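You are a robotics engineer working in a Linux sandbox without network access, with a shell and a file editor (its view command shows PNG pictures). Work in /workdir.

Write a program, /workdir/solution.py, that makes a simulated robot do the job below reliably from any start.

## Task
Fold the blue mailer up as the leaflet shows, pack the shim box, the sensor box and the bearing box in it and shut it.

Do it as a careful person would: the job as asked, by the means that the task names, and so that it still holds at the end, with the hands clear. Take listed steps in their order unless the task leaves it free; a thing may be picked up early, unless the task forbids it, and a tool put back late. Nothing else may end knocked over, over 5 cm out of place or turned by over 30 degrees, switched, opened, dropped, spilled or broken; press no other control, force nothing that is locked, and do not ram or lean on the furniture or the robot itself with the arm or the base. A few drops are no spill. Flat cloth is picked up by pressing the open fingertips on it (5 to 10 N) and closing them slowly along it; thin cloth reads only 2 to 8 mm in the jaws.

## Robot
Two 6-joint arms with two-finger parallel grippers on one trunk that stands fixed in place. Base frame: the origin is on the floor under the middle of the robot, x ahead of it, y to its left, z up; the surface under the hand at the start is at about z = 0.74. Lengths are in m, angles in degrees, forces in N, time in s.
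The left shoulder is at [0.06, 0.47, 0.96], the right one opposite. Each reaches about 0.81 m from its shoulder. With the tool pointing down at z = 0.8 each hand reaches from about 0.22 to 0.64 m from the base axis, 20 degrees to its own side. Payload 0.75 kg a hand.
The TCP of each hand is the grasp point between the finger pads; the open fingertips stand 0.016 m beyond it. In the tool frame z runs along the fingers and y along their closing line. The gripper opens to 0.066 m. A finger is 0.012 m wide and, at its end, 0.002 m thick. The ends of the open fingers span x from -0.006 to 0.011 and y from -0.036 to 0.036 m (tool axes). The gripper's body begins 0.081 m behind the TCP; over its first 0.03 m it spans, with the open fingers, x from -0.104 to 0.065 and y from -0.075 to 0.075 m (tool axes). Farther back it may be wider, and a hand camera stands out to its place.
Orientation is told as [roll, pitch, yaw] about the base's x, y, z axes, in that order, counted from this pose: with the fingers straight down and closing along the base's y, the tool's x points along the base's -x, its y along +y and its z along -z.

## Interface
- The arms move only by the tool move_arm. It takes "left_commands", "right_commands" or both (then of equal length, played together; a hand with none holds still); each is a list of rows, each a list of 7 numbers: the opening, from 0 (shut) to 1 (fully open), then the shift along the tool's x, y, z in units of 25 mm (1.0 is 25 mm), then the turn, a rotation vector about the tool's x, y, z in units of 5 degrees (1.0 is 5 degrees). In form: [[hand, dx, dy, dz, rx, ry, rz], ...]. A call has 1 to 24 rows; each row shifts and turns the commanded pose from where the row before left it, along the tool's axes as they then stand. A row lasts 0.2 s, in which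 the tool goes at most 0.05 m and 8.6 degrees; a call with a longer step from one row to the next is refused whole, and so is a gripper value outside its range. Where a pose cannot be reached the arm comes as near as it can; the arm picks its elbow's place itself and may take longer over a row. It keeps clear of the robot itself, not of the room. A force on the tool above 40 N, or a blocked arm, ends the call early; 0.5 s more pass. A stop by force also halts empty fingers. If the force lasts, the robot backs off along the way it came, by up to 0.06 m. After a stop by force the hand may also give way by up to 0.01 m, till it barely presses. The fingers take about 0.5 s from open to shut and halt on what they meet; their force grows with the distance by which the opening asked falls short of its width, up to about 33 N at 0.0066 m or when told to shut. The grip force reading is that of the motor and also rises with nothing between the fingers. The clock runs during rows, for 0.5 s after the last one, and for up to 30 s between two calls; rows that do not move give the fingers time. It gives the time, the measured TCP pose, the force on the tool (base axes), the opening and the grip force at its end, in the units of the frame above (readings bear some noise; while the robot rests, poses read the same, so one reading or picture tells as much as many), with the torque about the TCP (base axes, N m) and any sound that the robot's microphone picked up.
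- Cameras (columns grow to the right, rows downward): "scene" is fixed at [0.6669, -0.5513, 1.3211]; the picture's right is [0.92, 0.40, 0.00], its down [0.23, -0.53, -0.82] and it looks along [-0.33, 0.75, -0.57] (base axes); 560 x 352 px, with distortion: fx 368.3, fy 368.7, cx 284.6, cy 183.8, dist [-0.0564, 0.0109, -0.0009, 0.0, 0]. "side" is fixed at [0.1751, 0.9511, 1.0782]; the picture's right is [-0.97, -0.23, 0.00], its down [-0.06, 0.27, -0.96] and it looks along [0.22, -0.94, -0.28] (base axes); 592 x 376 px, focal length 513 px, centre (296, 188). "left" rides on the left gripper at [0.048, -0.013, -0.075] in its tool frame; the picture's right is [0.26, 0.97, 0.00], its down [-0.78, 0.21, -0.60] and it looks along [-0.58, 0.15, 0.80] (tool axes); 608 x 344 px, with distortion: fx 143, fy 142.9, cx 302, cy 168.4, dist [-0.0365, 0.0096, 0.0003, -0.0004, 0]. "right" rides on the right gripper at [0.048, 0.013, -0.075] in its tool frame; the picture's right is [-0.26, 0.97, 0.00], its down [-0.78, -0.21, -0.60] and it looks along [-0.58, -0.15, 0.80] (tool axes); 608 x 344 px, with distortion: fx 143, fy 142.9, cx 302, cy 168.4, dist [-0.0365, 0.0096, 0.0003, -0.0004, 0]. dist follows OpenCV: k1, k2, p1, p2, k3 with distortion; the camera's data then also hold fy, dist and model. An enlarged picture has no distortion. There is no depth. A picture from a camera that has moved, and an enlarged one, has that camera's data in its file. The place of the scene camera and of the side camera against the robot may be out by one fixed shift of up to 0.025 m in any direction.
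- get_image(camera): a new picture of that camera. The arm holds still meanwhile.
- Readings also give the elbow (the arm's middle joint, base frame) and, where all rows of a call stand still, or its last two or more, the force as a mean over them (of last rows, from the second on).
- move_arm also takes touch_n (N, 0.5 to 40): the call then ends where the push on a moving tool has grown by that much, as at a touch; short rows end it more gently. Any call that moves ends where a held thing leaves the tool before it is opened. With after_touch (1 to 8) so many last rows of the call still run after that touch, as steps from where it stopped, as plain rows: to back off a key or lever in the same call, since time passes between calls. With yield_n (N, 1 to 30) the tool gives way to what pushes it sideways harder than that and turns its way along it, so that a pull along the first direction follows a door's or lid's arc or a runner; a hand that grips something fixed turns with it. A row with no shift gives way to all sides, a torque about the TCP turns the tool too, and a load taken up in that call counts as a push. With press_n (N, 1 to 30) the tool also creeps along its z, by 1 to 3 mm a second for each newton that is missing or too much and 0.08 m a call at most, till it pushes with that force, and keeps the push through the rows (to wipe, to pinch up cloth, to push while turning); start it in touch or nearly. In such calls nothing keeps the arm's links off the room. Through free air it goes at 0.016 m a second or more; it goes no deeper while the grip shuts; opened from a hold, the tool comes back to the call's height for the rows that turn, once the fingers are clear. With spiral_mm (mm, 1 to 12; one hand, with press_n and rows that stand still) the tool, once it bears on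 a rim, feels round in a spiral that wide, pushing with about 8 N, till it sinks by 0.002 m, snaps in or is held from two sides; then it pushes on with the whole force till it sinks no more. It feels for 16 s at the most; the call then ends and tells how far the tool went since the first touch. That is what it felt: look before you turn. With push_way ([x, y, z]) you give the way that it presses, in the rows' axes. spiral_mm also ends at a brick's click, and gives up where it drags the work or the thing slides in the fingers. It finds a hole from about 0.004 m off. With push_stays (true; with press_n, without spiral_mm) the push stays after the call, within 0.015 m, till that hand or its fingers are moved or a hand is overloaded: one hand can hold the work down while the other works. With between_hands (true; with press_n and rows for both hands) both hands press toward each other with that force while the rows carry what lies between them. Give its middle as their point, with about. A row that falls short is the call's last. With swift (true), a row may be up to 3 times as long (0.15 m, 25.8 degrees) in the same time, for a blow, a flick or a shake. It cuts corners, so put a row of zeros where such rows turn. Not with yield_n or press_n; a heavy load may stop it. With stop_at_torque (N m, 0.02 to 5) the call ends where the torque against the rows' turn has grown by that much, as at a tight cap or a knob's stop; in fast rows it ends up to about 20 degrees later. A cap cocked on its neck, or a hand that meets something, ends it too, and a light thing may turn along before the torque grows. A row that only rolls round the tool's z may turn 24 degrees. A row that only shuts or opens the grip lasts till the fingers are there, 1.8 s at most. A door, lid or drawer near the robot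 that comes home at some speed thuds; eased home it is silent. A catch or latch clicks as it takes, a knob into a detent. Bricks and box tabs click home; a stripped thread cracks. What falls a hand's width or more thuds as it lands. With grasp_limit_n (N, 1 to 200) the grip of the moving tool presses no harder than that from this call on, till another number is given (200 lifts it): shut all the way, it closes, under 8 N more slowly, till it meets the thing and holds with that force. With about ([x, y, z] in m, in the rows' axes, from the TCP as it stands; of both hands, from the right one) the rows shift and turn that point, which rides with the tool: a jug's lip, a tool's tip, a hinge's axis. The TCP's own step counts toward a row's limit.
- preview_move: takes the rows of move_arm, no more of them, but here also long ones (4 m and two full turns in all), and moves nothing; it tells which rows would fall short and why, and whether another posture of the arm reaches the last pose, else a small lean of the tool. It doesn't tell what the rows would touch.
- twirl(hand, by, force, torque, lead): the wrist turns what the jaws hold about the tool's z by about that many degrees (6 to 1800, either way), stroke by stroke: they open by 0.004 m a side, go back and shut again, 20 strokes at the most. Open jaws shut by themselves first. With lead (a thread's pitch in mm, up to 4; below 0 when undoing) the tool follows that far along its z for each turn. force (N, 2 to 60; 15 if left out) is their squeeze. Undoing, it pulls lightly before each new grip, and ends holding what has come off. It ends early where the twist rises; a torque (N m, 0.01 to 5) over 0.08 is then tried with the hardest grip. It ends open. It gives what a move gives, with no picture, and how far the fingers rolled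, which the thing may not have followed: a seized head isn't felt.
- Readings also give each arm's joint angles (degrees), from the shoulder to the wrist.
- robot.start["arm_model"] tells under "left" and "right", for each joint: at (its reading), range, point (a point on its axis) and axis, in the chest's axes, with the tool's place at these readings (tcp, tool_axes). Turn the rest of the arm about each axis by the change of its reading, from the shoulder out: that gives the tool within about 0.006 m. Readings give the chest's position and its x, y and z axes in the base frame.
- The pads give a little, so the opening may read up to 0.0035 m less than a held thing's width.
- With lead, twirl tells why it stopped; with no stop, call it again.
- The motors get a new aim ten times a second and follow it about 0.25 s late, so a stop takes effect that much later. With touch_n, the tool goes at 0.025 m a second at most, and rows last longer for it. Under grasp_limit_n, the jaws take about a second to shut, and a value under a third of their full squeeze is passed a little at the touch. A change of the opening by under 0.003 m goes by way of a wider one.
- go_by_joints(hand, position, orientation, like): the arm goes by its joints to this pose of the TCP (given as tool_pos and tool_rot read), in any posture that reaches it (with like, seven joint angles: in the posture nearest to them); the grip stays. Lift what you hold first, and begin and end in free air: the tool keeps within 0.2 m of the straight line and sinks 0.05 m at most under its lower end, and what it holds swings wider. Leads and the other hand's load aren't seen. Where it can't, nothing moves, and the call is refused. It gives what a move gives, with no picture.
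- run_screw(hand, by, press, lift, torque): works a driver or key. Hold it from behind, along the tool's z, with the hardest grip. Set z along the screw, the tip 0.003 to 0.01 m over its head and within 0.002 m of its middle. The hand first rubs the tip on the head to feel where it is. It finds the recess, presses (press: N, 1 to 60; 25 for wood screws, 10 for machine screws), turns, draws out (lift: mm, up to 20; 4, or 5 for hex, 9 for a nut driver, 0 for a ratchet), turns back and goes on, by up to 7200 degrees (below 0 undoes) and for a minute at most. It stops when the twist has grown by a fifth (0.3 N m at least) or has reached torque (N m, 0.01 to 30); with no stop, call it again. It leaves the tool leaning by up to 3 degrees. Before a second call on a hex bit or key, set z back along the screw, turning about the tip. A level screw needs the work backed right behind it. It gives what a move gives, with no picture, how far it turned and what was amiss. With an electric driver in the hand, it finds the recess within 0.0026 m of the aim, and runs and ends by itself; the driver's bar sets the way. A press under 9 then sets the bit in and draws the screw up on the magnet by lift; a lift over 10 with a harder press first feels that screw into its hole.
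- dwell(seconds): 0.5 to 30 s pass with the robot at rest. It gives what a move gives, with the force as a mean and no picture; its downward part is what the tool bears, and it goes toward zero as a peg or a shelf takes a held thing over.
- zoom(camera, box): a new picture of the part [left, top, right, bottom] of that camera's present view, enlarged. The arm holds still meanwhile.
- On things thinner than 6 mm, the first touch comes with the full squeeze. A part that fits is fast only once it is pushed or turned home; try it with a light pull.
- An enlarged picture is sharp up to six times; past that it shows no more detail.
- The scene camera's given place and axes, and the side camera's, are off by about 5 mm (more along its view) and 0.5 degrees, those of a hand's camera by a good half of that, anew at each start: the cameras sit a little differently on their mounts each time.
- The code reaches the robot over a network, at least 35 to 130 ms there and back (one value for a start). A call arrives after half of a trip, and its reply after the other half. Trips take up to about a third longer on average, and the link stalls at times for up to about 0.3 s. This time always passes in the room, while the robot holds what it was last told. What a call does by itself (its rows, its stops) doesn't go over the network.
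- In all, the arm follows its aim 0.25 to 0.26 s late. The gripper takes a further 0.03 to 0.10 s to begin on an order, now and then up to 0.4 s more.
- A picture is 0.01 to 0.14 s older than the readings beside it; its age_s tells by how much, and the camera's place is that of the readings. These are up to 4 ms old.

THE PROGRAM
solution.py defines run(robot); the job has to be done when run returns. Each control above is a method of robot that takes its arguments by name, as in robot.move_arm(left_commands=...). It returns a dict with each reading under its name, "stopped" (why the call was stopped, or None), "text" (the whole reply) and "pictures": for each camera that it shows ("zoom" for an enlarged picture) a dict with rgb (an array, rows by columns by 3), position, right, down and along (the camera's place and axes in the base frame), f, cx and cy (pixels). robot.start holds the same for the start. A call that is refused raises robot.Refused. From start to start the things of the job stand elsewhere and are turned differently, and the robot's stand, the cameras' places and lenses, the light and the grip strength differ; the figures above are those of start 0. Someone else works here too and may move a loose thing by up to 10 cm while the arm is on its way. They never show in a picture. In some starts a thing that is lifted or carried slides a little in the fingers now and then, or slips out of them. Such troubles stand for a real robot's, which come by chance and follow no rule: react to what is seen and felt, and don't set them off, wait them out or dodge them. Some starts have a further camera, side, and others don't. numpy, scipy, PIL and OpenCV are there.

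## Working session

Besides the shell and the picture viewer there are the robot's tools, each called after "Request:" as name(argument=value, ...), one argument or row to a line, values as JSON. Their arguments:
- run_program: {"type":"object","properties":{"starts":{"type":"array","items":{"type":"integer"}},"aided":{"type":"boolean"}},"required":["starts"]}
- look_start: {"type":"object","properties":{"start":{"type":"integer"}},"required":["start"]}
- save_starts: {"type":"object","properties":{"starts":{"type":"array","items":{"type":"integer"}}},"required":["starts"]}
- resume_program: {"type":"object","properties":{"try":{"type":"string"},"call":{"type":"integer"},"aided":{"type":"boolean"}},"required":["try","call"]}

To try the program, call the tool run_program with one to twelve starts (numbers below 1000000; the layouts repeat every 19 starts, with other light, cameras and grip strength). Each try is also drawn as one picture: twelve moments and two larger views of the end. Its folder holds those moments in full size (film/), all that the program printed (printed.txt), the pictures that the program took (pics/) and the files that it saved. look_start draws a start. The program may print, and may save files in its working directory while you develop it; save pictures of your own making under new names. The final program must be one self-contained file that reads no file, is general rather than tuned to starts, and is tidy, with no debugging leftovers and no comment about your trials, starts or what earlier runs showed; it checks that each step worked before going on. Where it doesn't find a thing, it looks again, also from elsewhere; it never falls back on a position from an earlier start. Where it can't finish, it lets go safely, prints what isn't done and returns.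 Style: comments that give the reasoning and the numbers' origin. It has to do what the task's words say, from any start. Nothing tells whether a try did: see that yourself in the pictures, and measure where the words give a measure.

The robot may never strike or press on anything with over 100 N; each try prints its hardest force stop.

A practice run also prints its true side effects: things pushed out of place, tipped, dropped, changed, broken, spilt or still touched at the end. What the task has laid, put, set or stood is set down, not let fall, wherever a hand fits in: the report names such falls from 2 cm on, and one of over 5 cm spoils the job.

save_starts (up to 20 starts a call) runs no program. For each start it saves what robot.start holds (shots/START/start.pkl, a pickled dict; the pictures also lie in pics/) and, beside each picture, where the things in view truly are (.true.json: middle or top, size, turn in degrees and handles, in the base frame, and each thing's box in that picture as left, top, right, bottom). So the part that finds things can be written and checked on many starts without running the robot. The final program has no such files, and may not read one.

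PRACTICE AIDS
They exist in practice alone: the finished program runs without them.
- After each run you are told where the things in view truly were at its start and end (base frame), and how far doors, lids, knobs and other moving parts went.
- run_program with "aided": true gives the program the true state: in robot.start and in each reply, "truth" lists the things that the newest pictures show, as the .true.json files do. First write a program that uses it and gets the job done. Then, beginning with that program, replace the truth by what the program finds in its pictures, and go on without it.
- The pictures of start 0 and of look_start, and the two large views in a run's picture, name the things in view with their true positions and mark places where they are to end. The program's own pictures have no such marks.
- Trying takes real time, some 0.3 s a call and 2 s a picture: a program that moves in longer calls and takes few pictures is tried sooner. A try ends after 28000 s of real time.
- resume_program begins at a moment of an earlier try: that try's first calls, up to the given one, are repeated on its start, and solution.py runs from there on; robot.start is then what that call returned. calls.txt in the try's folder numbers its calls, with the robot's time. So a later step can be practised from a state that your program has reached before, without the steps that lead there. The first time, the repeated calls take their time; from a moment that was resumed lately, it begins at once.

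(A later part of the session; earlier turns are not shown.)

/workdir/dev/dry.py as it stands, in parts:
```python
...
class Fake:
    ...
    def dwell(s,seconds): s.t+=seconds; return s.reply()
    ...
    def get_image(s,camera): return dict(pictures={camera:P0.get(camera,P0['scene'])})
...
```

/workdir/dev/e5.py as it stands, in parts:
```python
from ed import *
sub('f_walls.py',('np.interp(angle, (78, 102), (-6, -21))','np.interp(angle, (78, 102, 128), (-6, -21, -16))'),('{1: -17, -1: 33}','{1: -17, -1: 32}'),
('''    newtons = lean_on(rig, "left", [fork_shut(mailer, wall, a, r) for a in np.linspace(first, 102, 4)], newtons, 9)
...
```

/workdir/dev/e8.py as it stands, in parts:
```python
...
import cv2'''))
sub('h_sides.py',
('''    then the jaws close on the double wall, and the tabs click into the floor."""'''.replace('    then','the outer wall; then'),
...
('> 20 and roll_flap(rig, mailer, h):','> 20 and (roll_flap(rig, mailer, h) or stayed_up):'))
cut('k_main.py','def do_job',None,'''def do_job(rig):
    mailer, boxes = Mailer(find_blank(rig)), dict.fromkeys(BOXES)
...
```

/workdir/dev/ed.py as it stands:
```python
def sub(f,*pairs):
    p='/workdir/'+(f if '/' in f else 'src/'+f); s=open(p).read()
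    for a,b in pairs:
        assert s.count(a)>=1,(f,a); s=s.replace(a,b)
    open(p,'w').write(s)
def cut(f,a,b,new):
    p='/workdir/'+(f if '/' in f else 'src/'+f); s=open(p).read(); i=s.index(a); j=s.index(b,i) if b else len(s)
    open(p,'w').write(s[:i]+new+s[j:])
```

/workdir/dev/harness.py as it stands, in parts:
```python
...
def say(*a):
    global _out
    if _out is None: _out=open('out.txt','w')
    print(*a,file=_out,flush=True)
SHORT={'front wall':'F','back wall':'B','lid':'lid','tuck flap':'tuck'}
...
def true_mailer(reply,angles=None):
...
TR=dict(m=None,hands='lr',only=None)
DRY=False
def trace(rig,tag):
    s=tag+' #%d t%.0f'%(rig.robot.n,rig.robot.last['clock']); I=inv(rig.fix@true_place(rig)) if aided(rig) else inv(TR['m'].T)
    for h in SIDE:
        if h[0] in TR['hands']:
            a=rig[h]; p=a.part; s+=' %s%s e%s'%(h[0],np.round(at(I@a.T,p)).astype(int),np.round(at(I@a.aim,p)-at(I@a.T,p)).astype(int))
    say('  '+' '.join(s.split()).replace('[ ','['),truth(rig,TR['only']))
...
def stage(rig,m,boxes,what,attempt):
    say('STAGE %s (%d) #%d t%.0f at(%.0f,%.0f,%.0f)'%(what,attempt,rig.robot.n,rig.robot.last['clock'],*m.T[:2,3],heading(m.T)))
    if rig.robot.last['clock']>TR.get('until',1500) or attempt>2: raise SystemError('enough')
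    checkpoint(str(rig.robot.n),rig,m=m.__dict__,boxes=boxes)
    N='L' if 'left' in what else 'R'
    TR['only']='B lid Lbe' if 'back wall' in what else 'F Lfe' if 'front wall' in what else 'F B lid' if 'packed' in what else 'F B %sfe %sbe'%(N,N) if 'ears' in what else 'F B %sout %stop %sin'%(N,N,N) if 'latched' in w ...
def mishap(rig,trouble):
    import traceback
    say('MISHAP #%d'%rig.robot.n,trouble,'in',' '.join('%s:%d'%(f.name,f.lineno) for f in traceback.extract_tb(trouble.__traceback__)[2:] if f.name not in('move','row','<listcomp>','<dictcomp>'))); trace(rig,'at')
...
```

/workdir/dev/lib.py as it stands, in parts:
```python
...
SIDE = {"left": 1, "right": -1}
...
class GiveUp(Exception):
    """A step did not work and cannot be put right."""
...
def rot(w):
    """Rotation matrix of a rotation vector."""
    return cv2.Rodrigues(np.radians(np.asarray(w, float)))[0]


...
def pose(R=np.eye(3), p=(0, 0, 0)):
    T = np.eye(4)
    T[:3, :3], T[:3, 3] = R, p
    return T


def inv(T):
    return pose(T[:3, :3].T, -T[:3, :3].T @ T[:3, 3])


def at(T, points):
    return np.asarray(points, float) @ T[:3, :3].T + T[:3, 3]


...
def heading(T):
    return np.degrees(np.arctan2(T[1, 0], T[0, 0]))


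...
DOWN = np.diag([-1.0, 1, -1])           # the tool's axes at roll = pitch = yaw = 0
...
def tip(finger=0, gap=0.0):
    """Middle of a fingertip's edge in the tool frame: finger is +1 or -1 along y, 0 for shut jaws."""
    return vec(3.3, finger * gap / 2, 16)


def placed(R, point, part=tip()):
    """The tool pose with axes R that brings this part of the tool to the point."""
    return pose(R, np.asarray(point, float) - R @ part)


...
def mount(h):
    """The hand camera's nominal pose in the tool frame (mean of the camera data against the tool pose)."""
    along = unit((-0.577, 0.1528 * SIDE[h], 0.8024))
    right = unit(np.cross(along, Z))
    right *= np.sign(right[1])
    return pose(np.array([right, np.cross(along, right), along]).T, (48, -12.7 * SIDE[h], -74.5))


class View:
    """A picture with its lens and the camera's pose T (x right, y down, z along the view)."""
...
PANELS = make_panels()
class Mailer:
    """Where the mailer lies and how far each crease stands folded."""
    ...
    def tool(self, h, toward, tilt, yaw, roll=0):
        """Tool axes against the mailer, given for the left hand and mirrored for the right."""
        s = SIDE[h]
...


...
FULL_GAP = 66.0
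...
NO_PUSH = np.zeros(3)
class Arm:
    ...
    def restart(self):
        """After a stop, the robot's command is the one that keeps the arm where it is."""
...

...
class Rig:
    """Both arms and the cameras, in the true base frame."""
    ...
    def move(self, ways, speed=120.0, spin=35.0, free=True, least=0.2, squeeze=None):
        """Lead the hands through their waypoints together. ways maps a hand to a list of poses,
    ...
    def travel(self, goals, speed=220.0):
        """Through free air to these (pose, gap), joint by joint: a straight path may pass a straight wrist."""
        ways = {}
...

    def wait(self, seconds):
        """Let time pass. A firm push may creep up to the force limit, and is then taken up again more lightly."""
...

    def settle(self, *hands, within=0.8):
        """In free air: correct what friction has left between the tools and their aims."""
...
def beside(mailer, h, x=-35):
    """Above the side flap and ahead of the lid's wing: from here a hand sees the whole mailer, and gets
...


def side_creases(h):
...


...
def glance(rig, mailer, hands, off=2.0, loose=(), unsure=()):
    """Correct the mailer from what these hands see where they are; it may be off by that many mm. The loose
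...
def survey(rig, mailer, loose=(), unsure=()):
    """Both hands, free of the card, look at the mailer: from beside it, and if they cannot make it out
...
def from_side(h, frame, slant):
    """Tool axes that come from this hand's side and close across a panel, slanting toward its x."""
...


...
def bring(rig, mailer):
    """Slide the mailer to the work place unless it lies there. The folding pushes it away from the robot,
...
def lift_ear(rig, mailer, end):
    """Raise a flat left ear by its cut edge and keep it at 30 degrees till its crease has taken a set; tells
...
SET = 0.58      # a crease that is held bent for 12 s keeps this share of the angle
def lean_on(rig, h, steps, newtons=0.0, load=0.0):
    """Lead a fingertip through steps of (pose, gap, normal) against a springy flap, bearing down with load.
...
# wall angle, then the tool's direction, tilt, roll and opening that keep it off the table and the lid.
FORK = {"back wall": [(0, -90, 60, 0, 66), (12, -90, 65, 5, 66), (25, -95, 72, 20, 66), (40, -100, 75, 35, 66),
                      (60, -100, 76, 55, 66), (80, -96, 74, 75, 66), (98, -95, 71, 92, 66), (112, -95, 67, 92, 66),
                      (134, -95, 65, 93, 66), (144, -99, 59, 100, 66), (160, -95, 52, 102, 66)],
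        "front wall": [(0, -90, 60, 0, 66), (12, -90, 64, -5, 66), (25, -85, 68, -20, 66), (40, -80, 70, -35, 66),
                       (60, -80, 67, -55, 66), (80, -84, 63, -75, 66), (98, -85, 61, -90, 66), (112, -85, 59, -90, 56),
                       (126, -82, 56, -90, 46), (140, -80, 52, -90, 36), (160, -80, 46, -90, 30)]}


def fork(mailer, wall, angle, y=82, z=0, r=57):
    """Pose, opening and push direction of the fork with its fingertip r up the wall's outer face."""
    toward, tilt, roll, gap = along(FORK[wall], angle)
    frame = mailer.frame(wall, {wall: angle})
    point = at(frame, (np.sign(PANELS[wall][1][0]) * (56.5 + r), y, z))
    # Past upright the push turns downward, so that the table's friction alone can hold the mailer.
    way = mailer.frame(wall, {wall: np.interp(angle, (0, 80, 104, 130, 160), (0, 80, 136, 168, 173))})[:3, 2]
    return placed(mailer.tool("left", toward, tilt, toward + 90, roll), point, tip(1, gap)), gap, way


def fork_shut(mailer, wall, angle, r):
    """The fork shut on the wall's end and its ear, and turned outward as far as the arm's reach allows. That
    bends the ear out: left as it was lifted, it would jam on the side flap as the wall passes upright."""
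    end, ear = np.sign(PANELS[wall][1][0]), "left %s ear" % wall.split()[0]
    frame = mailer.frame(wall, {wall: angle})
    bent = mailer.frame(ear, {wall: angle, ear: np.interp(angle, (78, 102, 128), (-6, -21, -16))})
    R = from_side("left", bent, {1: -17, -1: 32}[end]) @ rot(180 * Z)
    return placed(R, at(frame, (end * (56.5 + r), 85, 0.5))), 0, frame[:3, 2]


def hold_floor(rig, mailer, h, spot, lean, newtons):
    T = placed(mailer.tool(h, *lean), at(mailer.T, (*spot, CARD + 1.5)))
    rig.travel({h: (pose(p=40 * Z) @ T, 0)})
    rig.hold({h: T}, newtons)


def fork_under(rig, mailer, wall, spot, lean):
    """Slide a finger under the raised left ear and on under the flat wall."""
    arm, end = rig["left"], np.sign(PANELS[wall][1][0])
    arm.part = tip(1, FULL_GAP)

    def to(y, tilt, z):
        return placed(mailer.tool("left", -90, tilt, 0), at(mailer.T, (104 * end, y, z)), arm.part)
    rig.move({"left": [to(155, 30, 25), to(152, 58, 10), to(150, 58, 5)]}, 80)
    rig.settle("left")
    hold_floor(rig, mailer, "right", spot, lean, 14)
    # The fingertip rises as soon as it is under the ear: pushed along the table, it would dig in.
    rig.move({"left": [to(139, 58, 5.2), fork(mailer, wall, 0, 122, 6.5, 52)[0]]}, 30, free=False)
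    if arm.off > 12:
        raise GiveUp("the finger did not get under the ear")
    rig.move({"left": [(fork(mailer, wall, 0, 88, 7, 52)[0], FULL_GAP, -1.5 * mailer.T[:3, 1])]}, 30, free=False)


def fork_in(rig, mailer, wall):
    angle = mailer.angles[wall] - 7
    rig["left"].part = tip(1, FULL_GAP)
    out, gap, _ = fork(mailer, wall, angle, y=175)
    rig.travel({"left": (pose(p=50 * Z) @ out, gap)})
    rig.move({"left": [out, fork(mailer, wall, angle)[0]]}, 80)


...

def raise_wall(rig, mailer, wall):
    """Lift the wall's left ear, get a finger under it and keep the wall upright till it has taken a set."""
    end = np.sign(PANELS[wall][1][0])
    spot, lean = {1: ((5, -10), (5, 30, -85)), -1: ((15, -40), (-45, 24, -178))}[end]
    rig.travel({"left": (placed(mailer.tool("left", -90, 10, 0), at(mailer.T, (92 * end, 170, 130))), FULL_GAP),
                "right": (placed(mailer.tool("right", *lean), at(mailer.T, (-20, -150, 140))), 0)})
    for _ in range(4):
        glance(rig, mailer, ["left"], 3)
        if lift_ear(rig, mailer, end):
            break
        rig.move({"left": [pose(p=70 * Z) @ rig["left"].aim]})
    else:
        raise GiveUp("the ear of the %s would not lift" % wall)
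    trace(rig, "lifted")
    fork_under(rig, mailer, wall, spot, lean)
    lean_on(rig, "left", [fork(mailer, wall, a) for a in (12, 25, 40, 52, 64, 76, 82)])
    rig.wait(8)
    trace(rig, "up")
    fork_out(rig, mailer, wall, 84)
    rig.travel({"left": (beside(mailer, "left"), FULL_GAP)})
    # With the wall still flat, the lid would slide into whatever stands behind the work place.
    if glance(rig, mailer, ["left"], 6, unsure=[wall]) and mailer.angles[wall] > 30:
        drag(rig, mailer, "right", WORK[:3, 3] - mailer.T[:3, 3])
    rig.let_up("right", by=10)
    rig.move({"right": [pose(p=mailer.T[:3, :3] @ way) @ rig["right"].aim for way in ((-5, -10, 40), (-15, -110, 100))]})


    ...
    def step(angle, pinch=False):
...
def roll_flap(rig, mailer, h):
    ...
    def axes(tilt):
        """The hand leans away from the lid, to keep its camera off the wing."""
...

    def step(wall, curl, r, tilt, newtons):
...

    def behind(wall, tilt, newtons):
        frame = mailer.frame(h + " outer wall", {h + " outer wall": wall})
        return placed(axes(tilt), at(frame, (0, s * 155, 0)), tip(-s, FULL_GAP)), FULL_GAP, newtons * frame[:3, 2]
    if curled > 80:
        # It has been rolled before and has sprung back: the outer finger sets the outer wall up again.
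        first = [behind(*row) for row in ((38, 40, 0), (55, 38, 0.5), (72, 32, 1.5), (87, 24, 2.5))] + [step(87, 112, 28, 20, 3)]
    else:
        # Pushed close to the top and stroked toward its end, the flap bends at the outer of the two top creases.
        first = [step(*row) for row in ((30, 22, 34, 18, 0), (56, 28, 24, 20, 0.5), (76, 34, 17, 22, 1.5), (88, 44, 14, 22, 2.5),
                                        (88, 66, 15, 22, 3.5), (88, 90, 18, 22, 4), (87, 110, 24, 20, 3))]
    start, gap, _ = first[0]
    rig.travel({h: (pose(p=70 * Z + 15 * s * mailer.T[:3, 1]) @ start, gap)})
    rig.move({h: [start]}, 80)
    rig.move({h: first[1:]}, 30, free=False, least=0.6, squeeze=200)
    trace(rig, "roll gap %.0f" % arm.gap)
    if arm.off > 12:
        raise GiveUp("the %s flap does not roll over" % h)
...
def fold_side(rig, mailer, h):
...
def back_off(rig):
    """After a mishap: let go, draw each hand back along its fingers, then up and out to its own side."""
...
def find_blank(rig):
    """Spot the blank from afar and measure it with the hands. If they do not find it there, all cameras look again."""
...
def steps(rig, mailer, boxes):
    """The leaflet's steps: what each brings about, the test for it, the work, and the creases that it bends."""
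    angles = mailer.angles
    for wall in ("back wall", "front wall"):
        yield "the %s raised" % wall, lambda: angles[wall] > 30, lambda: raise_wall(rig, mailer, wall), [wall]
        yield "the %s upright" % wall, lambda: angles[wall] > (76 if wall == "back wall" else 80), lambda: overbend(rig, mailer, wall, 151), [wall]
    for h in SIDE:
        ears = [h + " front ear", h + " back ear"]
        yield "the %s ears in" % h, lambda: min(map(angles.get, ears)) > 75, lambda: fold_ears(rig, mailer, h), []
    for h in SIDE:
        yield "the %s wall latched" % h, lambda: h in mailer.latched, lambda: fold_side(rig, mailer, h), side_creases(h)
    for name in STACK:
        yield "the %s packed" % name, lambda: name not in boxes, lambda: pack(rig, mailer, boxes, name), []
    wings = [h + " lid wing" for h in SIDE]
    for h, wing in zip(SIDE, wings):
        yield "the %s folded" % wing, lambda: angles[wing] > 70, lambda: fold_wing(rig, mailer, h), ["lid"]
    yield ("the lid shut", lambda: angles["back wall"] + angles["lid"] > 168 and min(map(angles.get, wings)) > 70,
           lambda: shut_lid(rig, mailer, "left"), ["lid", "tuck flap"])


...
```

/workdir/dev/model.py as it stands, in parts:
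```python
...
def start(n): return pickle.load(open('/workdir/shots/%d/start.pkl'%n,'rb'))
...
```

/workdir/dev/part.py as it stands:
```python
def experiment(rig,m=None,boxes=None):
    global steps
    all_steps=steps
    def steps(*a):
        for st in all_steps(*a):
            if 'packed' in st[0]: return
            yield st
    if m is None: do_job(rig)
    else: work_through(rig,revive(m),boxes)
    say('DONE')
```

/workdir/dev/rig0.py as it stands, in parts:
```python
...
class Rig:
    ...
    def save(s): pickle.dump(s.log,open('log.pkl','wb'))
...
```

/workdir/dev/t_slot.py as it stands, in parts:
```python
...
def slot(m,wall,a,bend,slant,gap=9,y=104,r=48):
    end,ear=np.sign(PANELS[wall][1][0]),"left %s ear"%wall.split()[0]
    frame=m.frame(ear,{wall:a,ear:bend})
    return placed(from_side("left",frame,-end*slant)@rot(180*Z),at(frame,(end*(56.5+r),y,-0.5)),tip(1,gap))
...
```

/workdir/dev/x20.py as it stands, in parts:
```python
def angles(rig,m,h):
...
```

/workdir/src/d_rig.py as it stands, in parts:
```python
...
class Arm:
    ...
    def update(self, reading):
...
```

```bash
cd /workdir/dev; sed -i 's/np.sign(PANELS\[wall\]\[1\]\[0\])/(1 if wall[0]=="b" else -1)/' t_slot.py; python3 t_slot.py
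```

```text
back wall old
   0 f+1/table 6 rail/table 11 f+1/Lwing 9 f+1/lid 16 q [ 28.  49.  91.  90.  50. -42.]
   12 rail/table 8 f+1/table 10 f+1/Lwing 5 f+1/lid 14 q [ 27.  49.  93.  95.  54. -53.]
   25 rail/table 5 f+1/table 14 f+1/Lwing -0 f+1/lid 12 q [ 26.  51.  93.  96.  63. -72.]
   40 rail/table 14 f+1/table 21 f+1/Lwing 1 f+1/lid 11 q [ 25.  51.  93.  93.  69. -88.]
   60 f+1/Lwing 3 f+1/lid 11 q [  26.   48.  100.   96.   70. -112.]
   82 f+1/Lwing 4 f+1/lid 11 q [  28.   44.  109.  102.   65. -139.]
back wall new
   0 f+1/table 15 rail/table 21 q [ 29.  45.  95.  73.  41. -30.]
   12 f+1/table 22 rail/table 24 q [ 30.  42. 101.  85.  37. -49.]
   25 rail/table 19 f+1/Lwing 24 q [ 29.  41. 105.  98.  42. -73.]
   40 rail/table 19 f+1/Lwing 20 f-1/Lwing 25 q [ 27.  42. 107. 102.  49. -93.]
   60 f+1/Lwing 17 f-1/Lwing 22 q [  27.   42.  111.  108.   53. -120.]
   82 camera/table 23 f+1/Lwing 15 camera/Lin 20 q [  29.   41.  117.  118.   56. -150.]
front wall old
   0 f+1/table 6 rail/table 11 rail/Lout 22 f+1/Lout 22 q [ 42.  36. 125. 121.  49. -72.]
   12 rail/table 8 f+1/table 10 rail/Lout 23 f+1/Lout 23 q [ 40.  37. 126. 122.  54. -69.]
   25 rail/table 7 f+1/table 14 q [ 40.  37. 128. 129.  58. -57.]
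   40 rail/table 13 f+1/table 19 bracket/table 20 bracket/Lin 17 q [ 39.  37. 129. 134.  59. -44.]
   60 bracket/table 12 bracket/Lin 9 q [ 37.  35. 126. 128.  54. -19.]
   82 bracket/table 11 bracket/Lin 8 q [ 33.  35. 119. 114.  49.  13.]
front wall new
   0 f+1/table 15 rail/table 21 rail/Lin 18 q [ 41.  33. 125. 107.  35. -60.]
   12 rail/table 21 f+1/table 22 rail/Lin 23 q [ 38.  33. 123.  98.  39. -44.]
   25 rail/table 17 q [ 36.  34. 124. 105.  44. -41.]
   40 rail/table 19 bracket/Lin 23 q [ 36.  33. 127. 113.  46. -34.]
   60 bracket/table 18 bracket/Lin 15 q [ 34.  32. 125. 108.  45.  -8.]
   82 bracket/table 11 bracket/Lin 8 q [ 30.  35. 117.  93.  50.  25.]
```

```bash
cd /workdir; cat > solution.py <<'E'
import numpy as np
from PIL import Image
def run(robot):
    print({k:v for k,v in robot.start.items() if 'tool_' in k or 'gap' in k})
    o={}
    for c in ('left','right','scene'):
        r=robot.get_image(camera=c)
        Image.fromarray(r['pictures'][c]['rgb']).save('my_%s.png'%c)
        o.update({t['name'][12:]:t.get('now') for t in r['truth'] if 'now' in t})
    print(o)
E
```

```text
(no output)
```

Request:
resume_program(
  try="083_start64",
  call=419,
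  aided=true,
)

```text
start 64: the program ran to its end; ended at 735 s after 3 calls; force stops 0; side effects: spares box is still touched; spares box left inner is still touched; picture: runs/086_start64/film.png
truly, at the start (base frame, m): blue mailer middle [0.264, 0.054, 0.741], turned -97.0 degrees; shim box middle [0.346, 0.429, 0.748], turned 47.0 degrees; blue mailer inside top [0.268, 0.053, 0.743], turned -97.0 degrees; sensor box middle [0.46, 0.252, 0.748], turned -44.0 degrees; bearing box middle [0.443, -0.397, 0.748], turned -105.0 degrees; blue mailer right back ear middle [0.34, -0.072, 0.741], turned to 0.0 degrees (shut 90.0, open 0.0); blue mailer left inner wall middle [0.291, 0.261, 0.741], turned to 0.0 degrees (shut 90.0, open 0.0); blue mailer right lid wing middle [0.432, -0.078, 0.741], turned to 0.0 degrees (shut 90.0, open 0.0); blue mailer right outer wall middle [0.247, -0.075, 0.741], turned to -0.0 degrees (shut 90.0, open 0.0); blue mailer left wall top middle [0.286, 0.222, 0.741], turned to 0.0 degrees (shut 90.0, open 0.0); blue mailer left back ear middle [0.37, 0.156, 0.741], turned to 0.0 degrees (shut 90.0, open 0.0); blue mailer right wall top middle [0.242, -0.115, 0.741], turned to 0.0 degrees (shut 90.0, open 0.0); blue mailer back wall middle [0.356, 0.042, 0.741], turned to -0.0 degrees (shut 90.0, open 0.0); blue mailer right inner wall middle [0.237, -0.154, 0.741], turned to 0.0 degrees (shut 90.0, open 0.0); blue mailer left lid wing middle [0.46, 0.138, 0.741], turned to 0.0 degrees (shut 90.0, open 0.0); blue mailer left outer wall middle [0.281, 0.183, 0.741], turned to -0.0 degrees (shut 90.0, open 0.0)
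truly, at the end (base frame, m): blue mailer middle [0.416, 0.005, 0.741], turned -93.0 degrees; shim box middle [0.346, 0.429, 0.748], turned 47.0 degrees; blue mailer inside top [0.42, 0.005, 0.743], turned -93.0 degrees; sensor box middle [0.495, 0.444, 0.748], turned 1.0 degrees; bearing box middle [0.439, -0.436, 0.748], turned 180.0 degrees; blue mailer left wall top middle [0.42, 0.091, 0.815], turned to 72.3 degrees (shut 90.0, open 0.0); blue mailer right front ear middle [0.374, -0.077, 0.78], turned to 102.2 degrees (shut 90.0, open 0.0); blue mailer right outer wall middle [0.41, -0.124, 0.742], turned to 0.1 degrees (shut 90.0, open 0.0); blue mailer left inner wall middle [0.418, 0.053, 0.808], turned to 27.1 degrees (shut 90.0, open 0.0); blue mailer left outer wall middle [0.42, 0.097, 0.778], turned to 92.9 degrees (shut 90.0, open 0.0); blue mailer right back ear middle [0.448, -0.081, 0.779], turned to 102.6 degrees (shut 90.0, open 0.0); blue mailer left front ear middle [0.381, 0.089, 0.78], turned to 108.6 degrees (shut 90.0, open 0.0); blue mailer left back ear middle [0.459, 0.08, 0.779], turned to 120.6 degrees (shut 90.0, open 0.0); blue mailer right wall top middle [0.408, -0.164, 0.742], turned to -0.1 degrees (shut 90.0, open 0.0); blue mailer left lid wing middle [0.506, 0.11, 0.865], turned to 1.1 degrees (shut 90.0, open 0.0); blue mailer front wall middle [0.353, 0.008, 0.777], turned to 80.7 degrees (shut 90.0, open 0.0)
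truly, parts that move: blue mailer right back ear turns from 90 (shut) to 0 (open) degrees: 0 at the start, -16.9 to 172 on the way, 102.6 at the end; blue mailer left inner wall turns from 90 (shut) to 0 (open) degrees: 0 at the start, -0.1 to 30.6 on the way, 27.1 at the end; blue mailer right lid wing turns from 90 (shut) to 0 (open) degrees: 0 at the start, 0 to 4.7 on the way, 1.2 at the end; blue mailer right outer wall turns from 90 (shut) to 0 (open) degrees: -0 at the start, -0 to 1.4 on the way, 0.1 at the end; blue mailer left wall top turns from 90 (shut) to 0 (open) degrees: 0 at the start, -1.7 to 72.3 on the way, 72.3 at the end; blue mailer left back ear turns from 90 (shut) to 0 (open) degrees: 0 at the start, -29.5 to 172 on the way, 120.6 at the end; blue mailer right wall top turns from 90 (shut) to 0 (open) degrees: 0 at the start, -0.1 to 0 on the way, -0.1 at the end; blue mailer back wall turns from 90 (shut) to 0 (open) degrees: -0 at the start, -0 to 148.5 on the way, 83.2 at the end
{'left_tool_pos': [0.4126, 0.0941, 0.8203], 'left_tool_rot': [20.3, 5.5, -169.3], 'left_finger_gap': 0.0338, 'right_tool_pos': [0.4018, -0.0894, 0.7606], 'right_tool_rot': [1.5, 11.6, 178.7], 'right_finger_gap': 0.0657}
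{'left wall top': 72.3, 'right front ear': 102.2, 'right outer wall': 0.1, 'left inner wall': 27.1, 'left outer wall': 92.9, 'right back ear': 102.6, 'left front ear': 108.6, 'left back ear': 120.6, 'right wall top': -0.1, 'left lid wing': 1.1, 'front wall': 80.7}
```

```bash
cd /workdir; for s in 59 64; do awk '/get_image/{printf "%s ",$1} END{print ""}' runs/083_start$s/calls.txt; done; cat runs/083_start64/pics/004_left.json; sed -n 1,60p src/b_camera.py; ls runs/083_start64/pics/0[0-3]*.png runs/083_start59/pics/0[0-3]*.png | xargs -n1 basename | tr '\n' ' '
```

```text
1 4 6 8 10 12 14 17 19 21 23 25 27 29 30 31 33 36 47 50 53 55 58 75 76 78 108 113 114 115 116 117 162 163 164 165 166 168 200 205 206 207 208 209 257 258 260 261 262 263 264 271 272 274 275 282 283 285 286 293 305 319 320 322 323 324 325 326 333 334 336 337 344 345 347 348 355 364 365 366 367 368 375 376 383 399 400 401 402 403 410 423 424 425 426 427 434 447 463 464 465 466 467 473 492 511 522 546 547 548 549 550 557 558 
1 4 6 8 10 12 14 17 19 21 23 25 27 29 30 31 33 36 47 50 62 63 64 65 66 68 71 88 89 91 120 125 126 127 128 129 174 175 176 177 178 180 209 214 215 216 217 218 266 267 268 269 270 277 289 305 306 307 308 309 316 328 345 346 347 348 349 355 371 388 404 415 440 441 442 443 444 
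{"position": [0.2717, 0.2371, 0.9377], "right": [0.257, 0.9643, -0.0642], "down": [0.7502, -0.1572, 0.6423], "along": [0.6093, -0.2132, -0.7637], "f": 143.0, "cx": 302.0, "cy": 168.4, "fy": 142.9, "dist": [-0.0365, 0.0096, 0.0003, -0.0004, 0], "model": "radial", "age_s": 0.022}
# ---------------------------------------------------------------- cameras

def mount(h):
    """The hand camera's nominal pose in the tool frame (mean of the camera data against the tool pose)."""
    along = unit((-0.577, 0.1528 * SIDE[h], 0.8024))
    right = unit(np.cross(along, Z))
    right *= np.sign(right[1])
    return pose(np.array([right, np.cross(along, right), along]).T, (48, -12.7 * SIDE[h], -74.5))


class View:
    """A picture with its lens and the camera's pose T (x right, y down, z along the view)."""

    def __init__(self, picture):
        self.rgb = np.asarray(picture["rgb"])
        self.f = vec(picture["f"], picture.get("fy", picture["f"]))
        self.centre = vec(picture["cx"], picture["cy"])
        self.dist = np.asarray(picture.get("dist", np.zeros(5)), float)
        axes = np.array([picture["right"], picture["down"], picture["along"]], float).T
        self.T = pose(rot(rotvec(axes)), 1000 * np.asarray(picture["position"], float))
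        self.size = vec(*self.rgb.shape[1::-1])

    def project(self, points, T=None):
        d = at(inv(self.T if T is None else T), points)
        x, y = [d[..., k] / np.maximum(d[..., 2], 1) for k in (0, 1)]
        k1, k2, p1, p2, k3 = self.dist
        r = np.minimum(x * x + y * y, 9)
        bent = np.stack([x * k + 2 * p1 * x * y + p2 * (r + 2 * x * x),
                         y * k + p1 * (r + 2 * y * y) + 2 * p2 * x * y], -1)
        return self.centre + self.f * bent

    def within(self, px, margin=3):
        return ((px > margin) & (px < self.size - 1 - margin)).all(-1)

    def sample(self, px):
        """Red, green and blue at these pixels."""
        return [map_coordinates(self.rgb[..., c], [px[..., 1], px[..., 0]], np.float32, order=1, mode="nearest")
                for c in range(3)]

    def across(self, points, tangents, outward, T=None):
        """Pixels of points on edges, with the edges' outward normals in the picture."""
        px = self.project(points, T)
        d = self.project(points + 0.1 * tangents, T) - px
        n = np.c_[-d[:, 1], d[:, 0]] / (np.linalg.norm(d, axis=1)[:, None] + 1e-12)
        out = self.project(points + 0.1 * outward, T) - px
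        return px, n * np.sign((out * n).sum(1))[:, None]

    def from_above(self, grid, image=None):
        """What the picture, or a map made from it, shows at a grid of points; zero where they are out of view."""
        px = self.project(grid).astype(np.float32)
        px[at(inv(self.T), grid)[..., 2] < 20] = -9
        return cv2.remap(self.rgb if image is None else image, px[..., 0], px[..., 1], cv2.INTER_LINEAR).astype(np.float32)


def steepest(level, allowed, steps, reach, least):
    """Offset of the strongest rise along each profile, to a fraction of a pixel, and whether there is one."""
    rise = np.zeros_like(level)
    rise[:, 2:-2] = level[:, 4:] - level[:, :-4]
000_left.png 000_right.png 000_scene.png 000_side.png 001_scene.png 004_left.png 007_left.png 009_left.png 011_left.png 014_left.png 016_left.png 020_right.png 022_right.png 025_right.png 027_right.png 029_right.png 032_right.png 034_scene.png 035_left.png 036_right.png 038_right.png 000_left.png 000_right.png 000_scene.png 000_side.png 001_scene.png 004_left.png 007_left.png 009_left.png 011_left.png 014_left.png 016_left.png 020_right.png 022_right.png 025_right.png 027_right.png 029_right.png 032_right.png 034_scene.png 035_left.png 036_right.png 038_right.png 
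```

```bash
cd /workdir/dev; cat > recal.py <<'E'
# recover the calibration of a clean run from its saved pictures
import sys,glob,json,pickle
from lib import *
from PIL import Image
def load(f): return dict(json.load(open(f[:-3]+'json')),rgb=np.array(Image.open(f).convert('RGB')))
out={}
for run in sys.argv[1:]:
    P={c:[load(f) for f in sorted(glob.glob('/workdir/runs/%s/pics/*_%s.png'%(run,c)))[:9]] for c in ('left','right','scene')}
    class F:
        i=dict(left=1,right=1,scene=1)
        def reading(s):
            r=dict(stopped=None,text='')
            for h in SIDE:
                T=View(P[h][s.i[h]]).T@inv(mount(h)); R=T[:3,:3]@DOWN.T
                r[h+'_tool_pos']=T[:3,3]/1000; r[h+'_tool_rot']=np.degrees([np.arctan2(R[2,1],R[2,2]),-np.arcsin(R[2,0]),np.arctan2(R[1,0],R[0,0])]); r[h+'_finger_gap']=.066; r[h+'_wrist_force']=[0,0,0]
            return r
        def move_arm(s,**k): return s.reading()
        def get_image(s,camera): s.i[camera]+=1; return dict(pictures={camera:P[camera][s.i[camera]-1]})
    f=F(); f.start=f.reading(); rig=Rig(f); T=find_blank(rig); print(run,T[:3,3],heading(T),np.round(rig['left'].error,1))
    out[run]={h:(a.error,a.mount) for h,a in rig.arms.items()}; out[run]['cam']=P['scene'][0]['position']
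pickle.dump(out,open('/workdir/dev/recal.pkl','wb'))
E
python3 recal.py 083_start59 083_start64
cat > side.py <<'E'
def experiment(rig,m=None,boxes=None):
    if DRY: return
    c=pickle.load(open('/workdir/dev/recal.pkl','rb')); rig.robot.last=rig.robot.dwell(seconds=0.5)
    r=rig.robot.get_image(camera='scene'); c=min(c.values(),key=lambda v:np.linalg.norm(np.array(v['cam'])-r['pictures']['scene']['position']))
    for h,a in rig.arms.items(): a.error,a.mount=c[h]; a.restart()
    t=true_mailer(dict(truth=[x for k in ('left','right','scene') for x in rig.robot.get_image(camera=k)['truth']])); m=Mailer(t.T); m.angles.update(t.angles); TR['m']=m; rig.fix=np.eye(4)
    say('start',{SHORT[k]:round(a) for k,a in m.angles.items()})
    survey(rig,m); rig.fix=m.T@inv(t.T)
    for h in SIDES:
        for attempt in range(3):
            if h in m.latched: break
            stage(rig,m,{},'the %s wall latched'%h,attempt); N=h[0].upper(); TR['only']+=' %sfe %sbe'%(N,N); TR['hands']=h[0]; TR['until']=9999
            try: bring(rig,m); fold_side(rig,m,h); survey(rig,m,unsure=side_creases(h))
            except GiveUp as trouble: mishap(rig,trouble); back_off(rig); survey(rig,m,unsure=side_creases(h))
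    say('DONE',m.latched)
SIDES=['left']
E
python3 - <<'E'
from ed import *
cut('h_sides.py','    def behind(wall, tilt, newtons):','    else:\n        # Pushed close','''    def behind(wall, newtons, short=0):
        """The outer finger behind the outer wall's top. The inner one rides on the flap, 16 mm from its end."""
        frame = mailer.frame(h + " outer wall", {h + " outer wall": wall})
        point = at(frame, (0, s * 166.2, 0)) + 8 * axes(24)[:, 2] + short * s * mailer.T[:3, 1]
        return placed(axes(24), point, tip(-s, 56)), 56, newtons * frame[:3, 2]
    if curled > 80:
        # It has been rolled before and has sprung back: the outer finger sets the outer wall up again.
        wall = mailer.angles[h + " outer wall"]
        first = [behind(wall, 0, 12)] + [behind(wall + t * (86 - wall), 2 * t) for t in (0, 0.5, 1)] + [step(86, 112, 28, 20, 3)]
''')
sub('f_walls.py',('''FORK = {"back wall": [(0, -90, 60, 0, 66), (12, -90, 65, 5, 66), (25, -95, 72, 20, 66), (40, -100, 75, 35, 66),
                      (60, -100, 76, 55, 66), (80, -96, 74, 75, 66), (98, -95, 71, 92, 66), (112, -95, 67, 92, 66),
                      (134, -95, 65, 93, 66), (144, -99, 59, 100, 66), (160, -95, 52, 102, 66)],
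        "front wall": [(0, -90, 60, 0, 66), (12, -90, 64, -5, 66), (25, -85, 68, -20, 66), (40, -80, 70, -35, 66),
                       (60, -80, 67, -55, 66), (80, -84, 63, -75, 66), (98, -85, 61, -90, 66), (112, -85, 59, -90, 56),
                       (126, -82, 56, -90, 46), (140, -80, 52, -90, 36), (160, -80, 46, -90, 30)]}
''','''FORK = {"back wall": [(25, -95, 72, 20, 66), (40, -100, 75, 35, 66), (60, -100, 76, 55, 66), (80, -96, 74, 75, 66),
                      (98, -95, 71, 92, 66), (112, -95, 67, 92, 66), (134, -95, 65, 93, 66), (144, -99, 59, 100, 66),
                      (160, -95, 52, 102, 66)],
        "front wall": [(25, -85, 68, -20, 66), (40, -80, 70, -35, 66), (60, -80, 67, -55, 66), (80, -84, 63, -75, 66),
                       (98, -85, 61, -90, 66), (112, -85, 59, -90, 56), (126, -82, 56, -90, 46), (140, -80, 52, -90, 36),
                       (160, -80, 46, -90, 30)]}
# How far the hand slants toward an upright wall's foot, so that its camera or its rail clears the table.
SLANT = {"back wall": -17, "front wall": 32}


def left_ear(wall):
    return "left %s ear" % wall.split()[0]
'''),('def fork(mailer, wall, angle, y=82, z=0, r=57):','def fork(mailer, wall, angle, y=82, r=57):'),('* (56.5 + r), y, z))','* (56.5 + r), y, 0))'),
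('''    end, ear = np.sign(PANELS[wall][1][0]), "left %s ear" % wall.split()[0]
    frame = mailer.frame(wall, {wall: angle})
    bent''','''    end, ear = np.sign(PANELS[wall][1][0]), left_ear(wall)
    frame = mailer.frame(wall, {wall: angle})
    bent'''),('{1: -17, -1: 32}[end]) @','SLANT[wall]) @'),
('def hold_floor(','''def slot(mailer, wall, angle, gap=9, y=104):
    """The jaws as a slot round the wall's ear. A single finger cannot wedge itself under the flat wall, and
    would fold the ear rather than lift the wall. The ear's bend keeps the gripper's rail off the table."""
    end, ear = np.sign(PANELS[wall][1][0]), left_ear(wall)
    frame = mailer.frame(ear, {wall: angle, ear: np.interp(angle, (10, 45, 82), (41, 21, 11))})
    R = from_side("left", frame, SLANT[wall] * min(angle / 60, 1)) @ rot(180 * Z)
    return placed(R, at(frame, (104 * end, y, -0.5)), tip(1, gap)), gap, mailer.frame(wall, {wall: angle})[:3, 2]


def hold_floor('''))
cut('f_walls.py','def fork_under(','def fork_in(','''def take_ear(rig, mailer, wall, spot, lean):
    """Slide a finger under the wall's raised ear, and bring the other one down over it."""
    arm, end = rig["left"], np.sign(PANELS[wall][1][0])
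    arm.part = tip(1, FULL_GAP)

    def to(y, tilt, z):
        return placed(mailer.tool("left", -90, tilt, 0), at(mailer.T, (104 * end, y, z)), arm.part)
    rig.move({"left": [(to(155, 30, 25), FULL_GAP), to(152, 56, 10), to(150, 56, 5)]}, 80, squeeze=200)
    rig.settle("left")
    hold_floor(rig, mailer, "right", spot, lean, 14)
    # The fingertip rises as soon as it is under the ear: pushed along the table, it would dig in.
    rig.move({"left": [to(139, 56, 5.2), to(122, 55, 7), slot(mailer, wall, 0, FULL_GAP)[0]]}, 30, free=False)
    if arm.off > 12:
        raise GiveUp("the finger did not get under the ear")
    rig.move({"left": [slot(mailer, wall, 0)[:2]]}, 18, free=False)


''')
cut('f_walls.py','def raise_wall(','    rig.travel({"left": (beside(mailer, "left"), FULL_GAP)})\n    # With the wall','''def raise_wall(rig, mailer, wall):
    """Lift the wall's left ear, swing the wall up by it and keep it upright till it has taken a set."""
    arm, end = rig["left"], np.sign(PANELS[wall][1][0])
    spot, lean = {1: ((5, -10), (5, 30, -85)), -1: ((15, -40), (-45, 24, -178))}[end]
    rig.travel({"left": (placed(mailer.tool("left", -90, 10, 0), at(mailer.T, (92 * end, 170, 130))), FULL_GAP),
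                "right": (placed(mailer.tool("right", *lean), at(mailer.T, (-20, -150, 140))), 0)})
    for _ in range(4):
        glance(rig, mailer, ["left"], 3)
        if mailer.angles[left_ear(wall)] > 25 or lift_ear(rig, mailer, end):
            break
        rig.move({"left": [pose(p=70 * Z) @ arm.aim]})
    else:
        raise GiveUp("the ear of the %s would not lift" % wall)
    trace(rig, "lifted")
    take_ear(rig, mailer, wall, spot, lean)
    trace(rig, "taken")
    lean_on(rig, "left", [slot(mailer, wall, a) for a in (12, 25, 40, 52, 64, 76, 84)])
    rig.wait(9)
    trace(rig, "up")
    mailer.angles.update({wall: SET * 86, left_ear(wall): 14})
    rig.move({"left": [(*slot(mailer, wall, a)[:2], NO_PUSH) for a in (66, mailer.angles[wall])]}, 40, 20, free=False)
    out = slot(mailer, wall, mailer.angles[wall] - 5, 40, 185)[0]
    rig.move({"left": [slot(mailer, wall, mailer.angles[wall] - 5, 40)[:2], out, pose(p=60 * Z) @ out]}, 80, least=0.6)
    arm.part = tip()
''')
sub('k_main.py',('lambda: raise_wall(rig, mailer, wall), [wall]','lambda: raise_wall(rig, mailer, wall), [wall, left_ear(wall)]'))
E
cd ..; ./build.sh dev/part.py | tail -2; ./build.sh dev/side.py | tail -1
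```

```text
083_start59 [237.84995881  33.58480429 740.        ] -0.08975264458525982 [-0.1  0.1  0.2  0.5  0.5 -1.1  0.3  0.2  1.7  0.3  1.2 -0.2]
083_start64 [265.66793754  50.98481673 740.        ] -7.881441072716134 [-0.1  0.2 -0.2  1.6 -0.8 -2.4  0.  -0.5  0.3 -0.   0.4  0.3]
DONE
dry: 779 s shift_blank:995 l tip+1/Lbe -3,tip+1/Lwing -3,tip+1/lid -3; shift_blank:995 r tip-1/Rout -3,tip+1/Rout -3; raise_wall:1204 l f+1/Lbe -1,f+1/Lfe -0; overbend:1223 r rail/Rwing 3; enter_floor:1276 r f+1/F 2,f-1/F 2; overfold:1305 l f-1/Lbe -1,f-1/Lfe 3; roll_flap:1482 l rail/o_rail 10; roll_flap:1495 l f+1/Lbe 2,f+1/Lfe 4; roll_flap:1482 r rail/o_rail 9; roll_flap:1495 r f-1/Rbe 3
dry: 0 s 
```

Request:
resume_program(
  try="083_start64",
  call=349,
  aided=true,
)

```text
start 64: the program ran to its end; ended at 851 s after 150 calls; force stops 1, the hardest at 40 N; side effects: none; picture: runs/087_start64/film.png
truly, at the start (base frame, m): blue mailer middle [0.264, 0.054, 0.741], turned -97.0 degrees; shim box middle [0.346, 0.429, 0.748], turned 47.0 degrees; blue mailer inside top [0.268, 0.053, 0.743], turned -97.0 degrees; sensor box middle [0.46, 0.252, 0.748], turned -44.0 degrees; bearing box middle [0.443, -0.397, 0.748], turned -105.0 degrees; blue mailer right back ear middle [0.34, -0.072, 0.741], turned to 0.0 degrees (shut 90.0, open 0.0); blue mailer left inner wall middle [0.291, 0.261, 0.741], turned to 0.0 degrees (shut 90.0, open 0.0); blue mailer right lid wing middle [0.432, -0.078, 0.741], turned to 0.0 degrees (shut 90.0, open 0.0); blue mailer right outer wall middle [0.247, -0.075, 0.741], turned to -0.0 degrees (shut 90.0, open 0.0); blue mailer left wall top middle [0.286, 0.222, 0.741], turned to 0.0 degrees (shut 90.0,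 open 0.0); blue mailer left back ear middle [0.37, 0.156, 0.741], turned to 0.0 degrees (shut 90.0, open 0.0); blue mailer right wall top middle [0.242, -0.115, 0.741], turned to 0.0 degrees (shut 90.0, open 0.0); blue mailer back wall middle [0.356, 0.042, 0.741], turned to -0.0 degrees (shut 90.0, open 0.0); blue mailer right inner wall middle [0.237, -0.154, 0.741], turned to 0.0 degrees (shut 90.0, open 0.0); blue mailer left lid wing middle [0.46, 0.138, 0.741], turned to 0.0 degrees (shut 90.0, open 0.0); blue mailer left outer wall middle [0.281, 0.183, 0.741], turned to -0.0 degrees (shut 90.0, open 0.0)
truly, at the end (base frame, m): blue mailer middle [0.419, -0.005, 0.741], turned -96.0 degrees; shim box middle [0.346, 0.429, 0.748], turned 47.0 degrees; blue mailer inside top [0.423, -0.006, 0.743], turned -96.0 degrees; sensor box middle [0.495, 0.444, 0.748], turned 1.0 degrees; bearing box middle [0.439, -0.436, 0.748], turned 180.0 degrees; blue mailer left wall top middle [0.433, 0.134, 0.801], turned to 37.7 degrees (shut 90.0, open 0.0); blue mailer left inner wall middle [0.43, 0.101, 0.819], turned to 67.5 degrees (shut 90.0, open 0.0); blue mailer right lid wing middle [0.491, -0.122, 0.865], turned to 1.1 degrees (shut 90.0, open 0.0); blue mailer right inner wall middle [0.398, -0.213, 0.742], turned to -0.0 degrees (shut 90.0, open 0.0); blue mailer right wall top middle [0.402, -0.174, 0.742], turned to -0.0 degrees (shut 90.0, open 0.0); blue mailer right front ear middle [0.375, -0.086, 0.779], turned to 101.9 degrees (shut 90.0, open 0.0); blue mailer left lid wing middle [0.513, 0.095, 0.865], turned to 1.0 degrees (shut 90.0, open 0.0); blue mailer left outer wall middle [0.431, 0.111, 0.77], turned to 50.5 degrees (shut 90.0, open 0.0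); blue mailer left front ear middle [0.393, 0.088, 0.779], turned to 89.5 degrees (shut 90.0, open 0.0); blue mailer right outer wall middle [0.406, -0.135, 0.742], turned to 0.1 degrees (shut 90.0, open 0.0); blue mailer right back ear middle [0.446, -0.093, 0.779], turned to 102.3 degrees (shut 90.0, open 0.0)
truly, parts that move: blue mailer right back ear turns from 90 (shut) to 0 (open) degrees: 0 at the start, -16.9 to 172 on the way, 102.3 at the end; blue mailer left inner wall turns from 90 (shut) to 0 (open) degrees: 0 at the start, -0.1 to 114.7 on the way, 67.5 at the end; blue mailer right lid wing turns from 90 (shut) to 0 (open) degrees: 0 at the start, 0 to 4.7 on the way, 1.1 at the end; blue mailer right outer wall turns from 90 (shut) to 0 (open) degrees: -0 at the start, -0 to 1.4 on the way, 0.1 at the end; blue mailer left wall top turns from 90 (shut) to 0 (open) degrees: 0 at the start, 0 to 77.3 on the way, 37.7 at the end; blue mailer left back ear turns from 90 (shut) to 0 (open) degrees: 0 at the start, -29.5 to 172 on the way, 89.3 at the end; blue mailer right wall top turns from 90 (shut) to 0 (open) degrees: 0 at the start, -0.1 to 0 on the way, -0 at the end; blue mailer back wall turns from 90 (shut) to 0 (open) degrees: -0 at the start, -0 to 148.5 on the way, 83.8 at the end
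```

```bash
cd /workdir; grep -v "seen\|end \|held 3" runs/087_start64/out.txt | sed 's/  */ /g' | cut -c1-170
```

```text
start {'F': 0, 'B': 0, 'lid': 0, 'tuck': 0, 'Lfe': 102, 'Lbe': 0, 'Lwing': 1, 'Lout': 0, 'Ltop': 0, 'Lin': 0, 'Rfe': 102, 'Rbe': 103, 'Rwing': 1, 'Rout': 0, 'Rtop': 0, 'R
STAGE the left wall latched (0) #14 t632 at(412,2,-3)
 held #64 t710 l[-1 54 113] e[1 4 1] M(412,2,0 y-2 t0) Lfe=102 Lbe=102 Lout=91 Ltop=21 Lin=27
 roll gap 34 #71 t729 l[3 68 74] e[-3 -2 -2] M(412,2,0 y-2 t0) F=81 Lfe=103 Lbe=118 Lout=92 Ltop=77 Lin=23
 roll gap 25 #72 t732 l[4 68 21] e[-4 0 -2] M(412,2,0 y-2 t0) F=81 B=84 Lfe=89 Lbe=90 Lout=89 Ltop=73 Lin=94
 roll gap 11 #73 t734 l[1 84 18] e[-3 2 -3] M(413,1,0 y-3 t0) F=82 B=84 Lfe=90 Lbe=90 Lout=90 Ltop=69 Lin=111
 down gap 10 #75 t737 l[1 84 18] e[0 0 -6] M(413,1,0 y-3 t0) F=82 B=84 Lfe=90 Lbe=90 Lout=90 Ltop=70 Lin=110
 pressed #84 t748 l[-1 86 77] e[0 0 0] M(413,1,0 y-3 t0) F=82 Lfe=96 Lbe=91 Lout=53 Ltop=44 Lin=72
STAGE the left wall latched (1) #92 t759 at(413,-1,-3)
 roll gap 38 #100 t774 l[3 65 70] e[-4 -2 0] M(414,2,0 y-3 t0) F=82 Lfe=100 Lbe=102 Lout=86 Ltop=42 Lin=74
 roll gap 24 #101 t778 l[-1 69 19] e[-1 0 0] M(414,1,0 y-4 t0) F=84 B=83 Lfe=90 Lbe=90 Lout=90 Ltop=62 Lin=105
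 roll gap 11 #102 t779 l[-3 83 17] e[-1 2 -2] M(415,0,0 y-4 t0) F=84 Lfe=90 Lbe=90 Lout=90 Ltop=67 Lin=113
 down gap 10 #104 t783 l[-3 83 17] e[0 0 -6] M(415,0,0 y-4 t0) F=84 Lfe=90 Lbe=90 Lout=90 Ltop=69 Lin=111
 pressed #112 t794 l[-4 88 77] e[0 0 0] M(415,0,0 y-4 t0) F=84 Lfe=89 Lbe=91 Lout=51 Ltop=42 Lin=75
STAGE the left wall latched (2) #120 t804 at(415,-3,-4)
 roll gap 38 #128 t819 l[3 66 69] e[-5 -3 0] M(416,1,0 y-4 t0) F=84 Lfe=102 Lbe=102 Lout=86 Ltop=36 Lin=81
 [129] TEXT stopped in row 10 (left hand): the force on the tool passed its limit at 40 N (the reading
 roll gap 26 #130 t824 l[-7 70 30] e[-2 1 -11] M(420,-4,0 y-6 t0) F=84 Lfe=89 Lbe=89 Lout=89 Ltop=60 Lin=106
 roll gap 11 #131 t826 l[-10 84 27] e[-1 5 -11] M(421,-5,0 y-7 t0) F=84 Lfe=90 Lbe=90 Lout=90 Ltop=66 Lin=114
 down gap 11 #133 t829 l[-10 83 27] e[3 0 -6] M(419,-5,0 y-6 t0) F=84 Lfe=90 Lbe=90 Lout=90 Ltop=65 Lin=114
 pressed #142 t841 l[-10 91 77] e[0 0 0] M(419,-5,0 y-6 t0) F=84 Lfe=89 Lbe=89 Lout=50 Ltop=42 Lin=76
DONE set()
END t851 M(419,-5,0 y-6 t0) Lwing=1 Rwing=1 | all: {'F': 84, 'B': 84, 'lid': -15, 'Lfe': 90, 'Lbe': 89, 'Lout': 50, 'Ltop': 38, 'Lin': 68, 'Lwing': 1, 'Rfe': 102, 'Rbe': 
 boxes [('shim', [-117, 424, 8], 53, 0), ('sens', [30, 455, 8], 7, 0), ('bear', [64, -427, 8], -174, 0)]
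```

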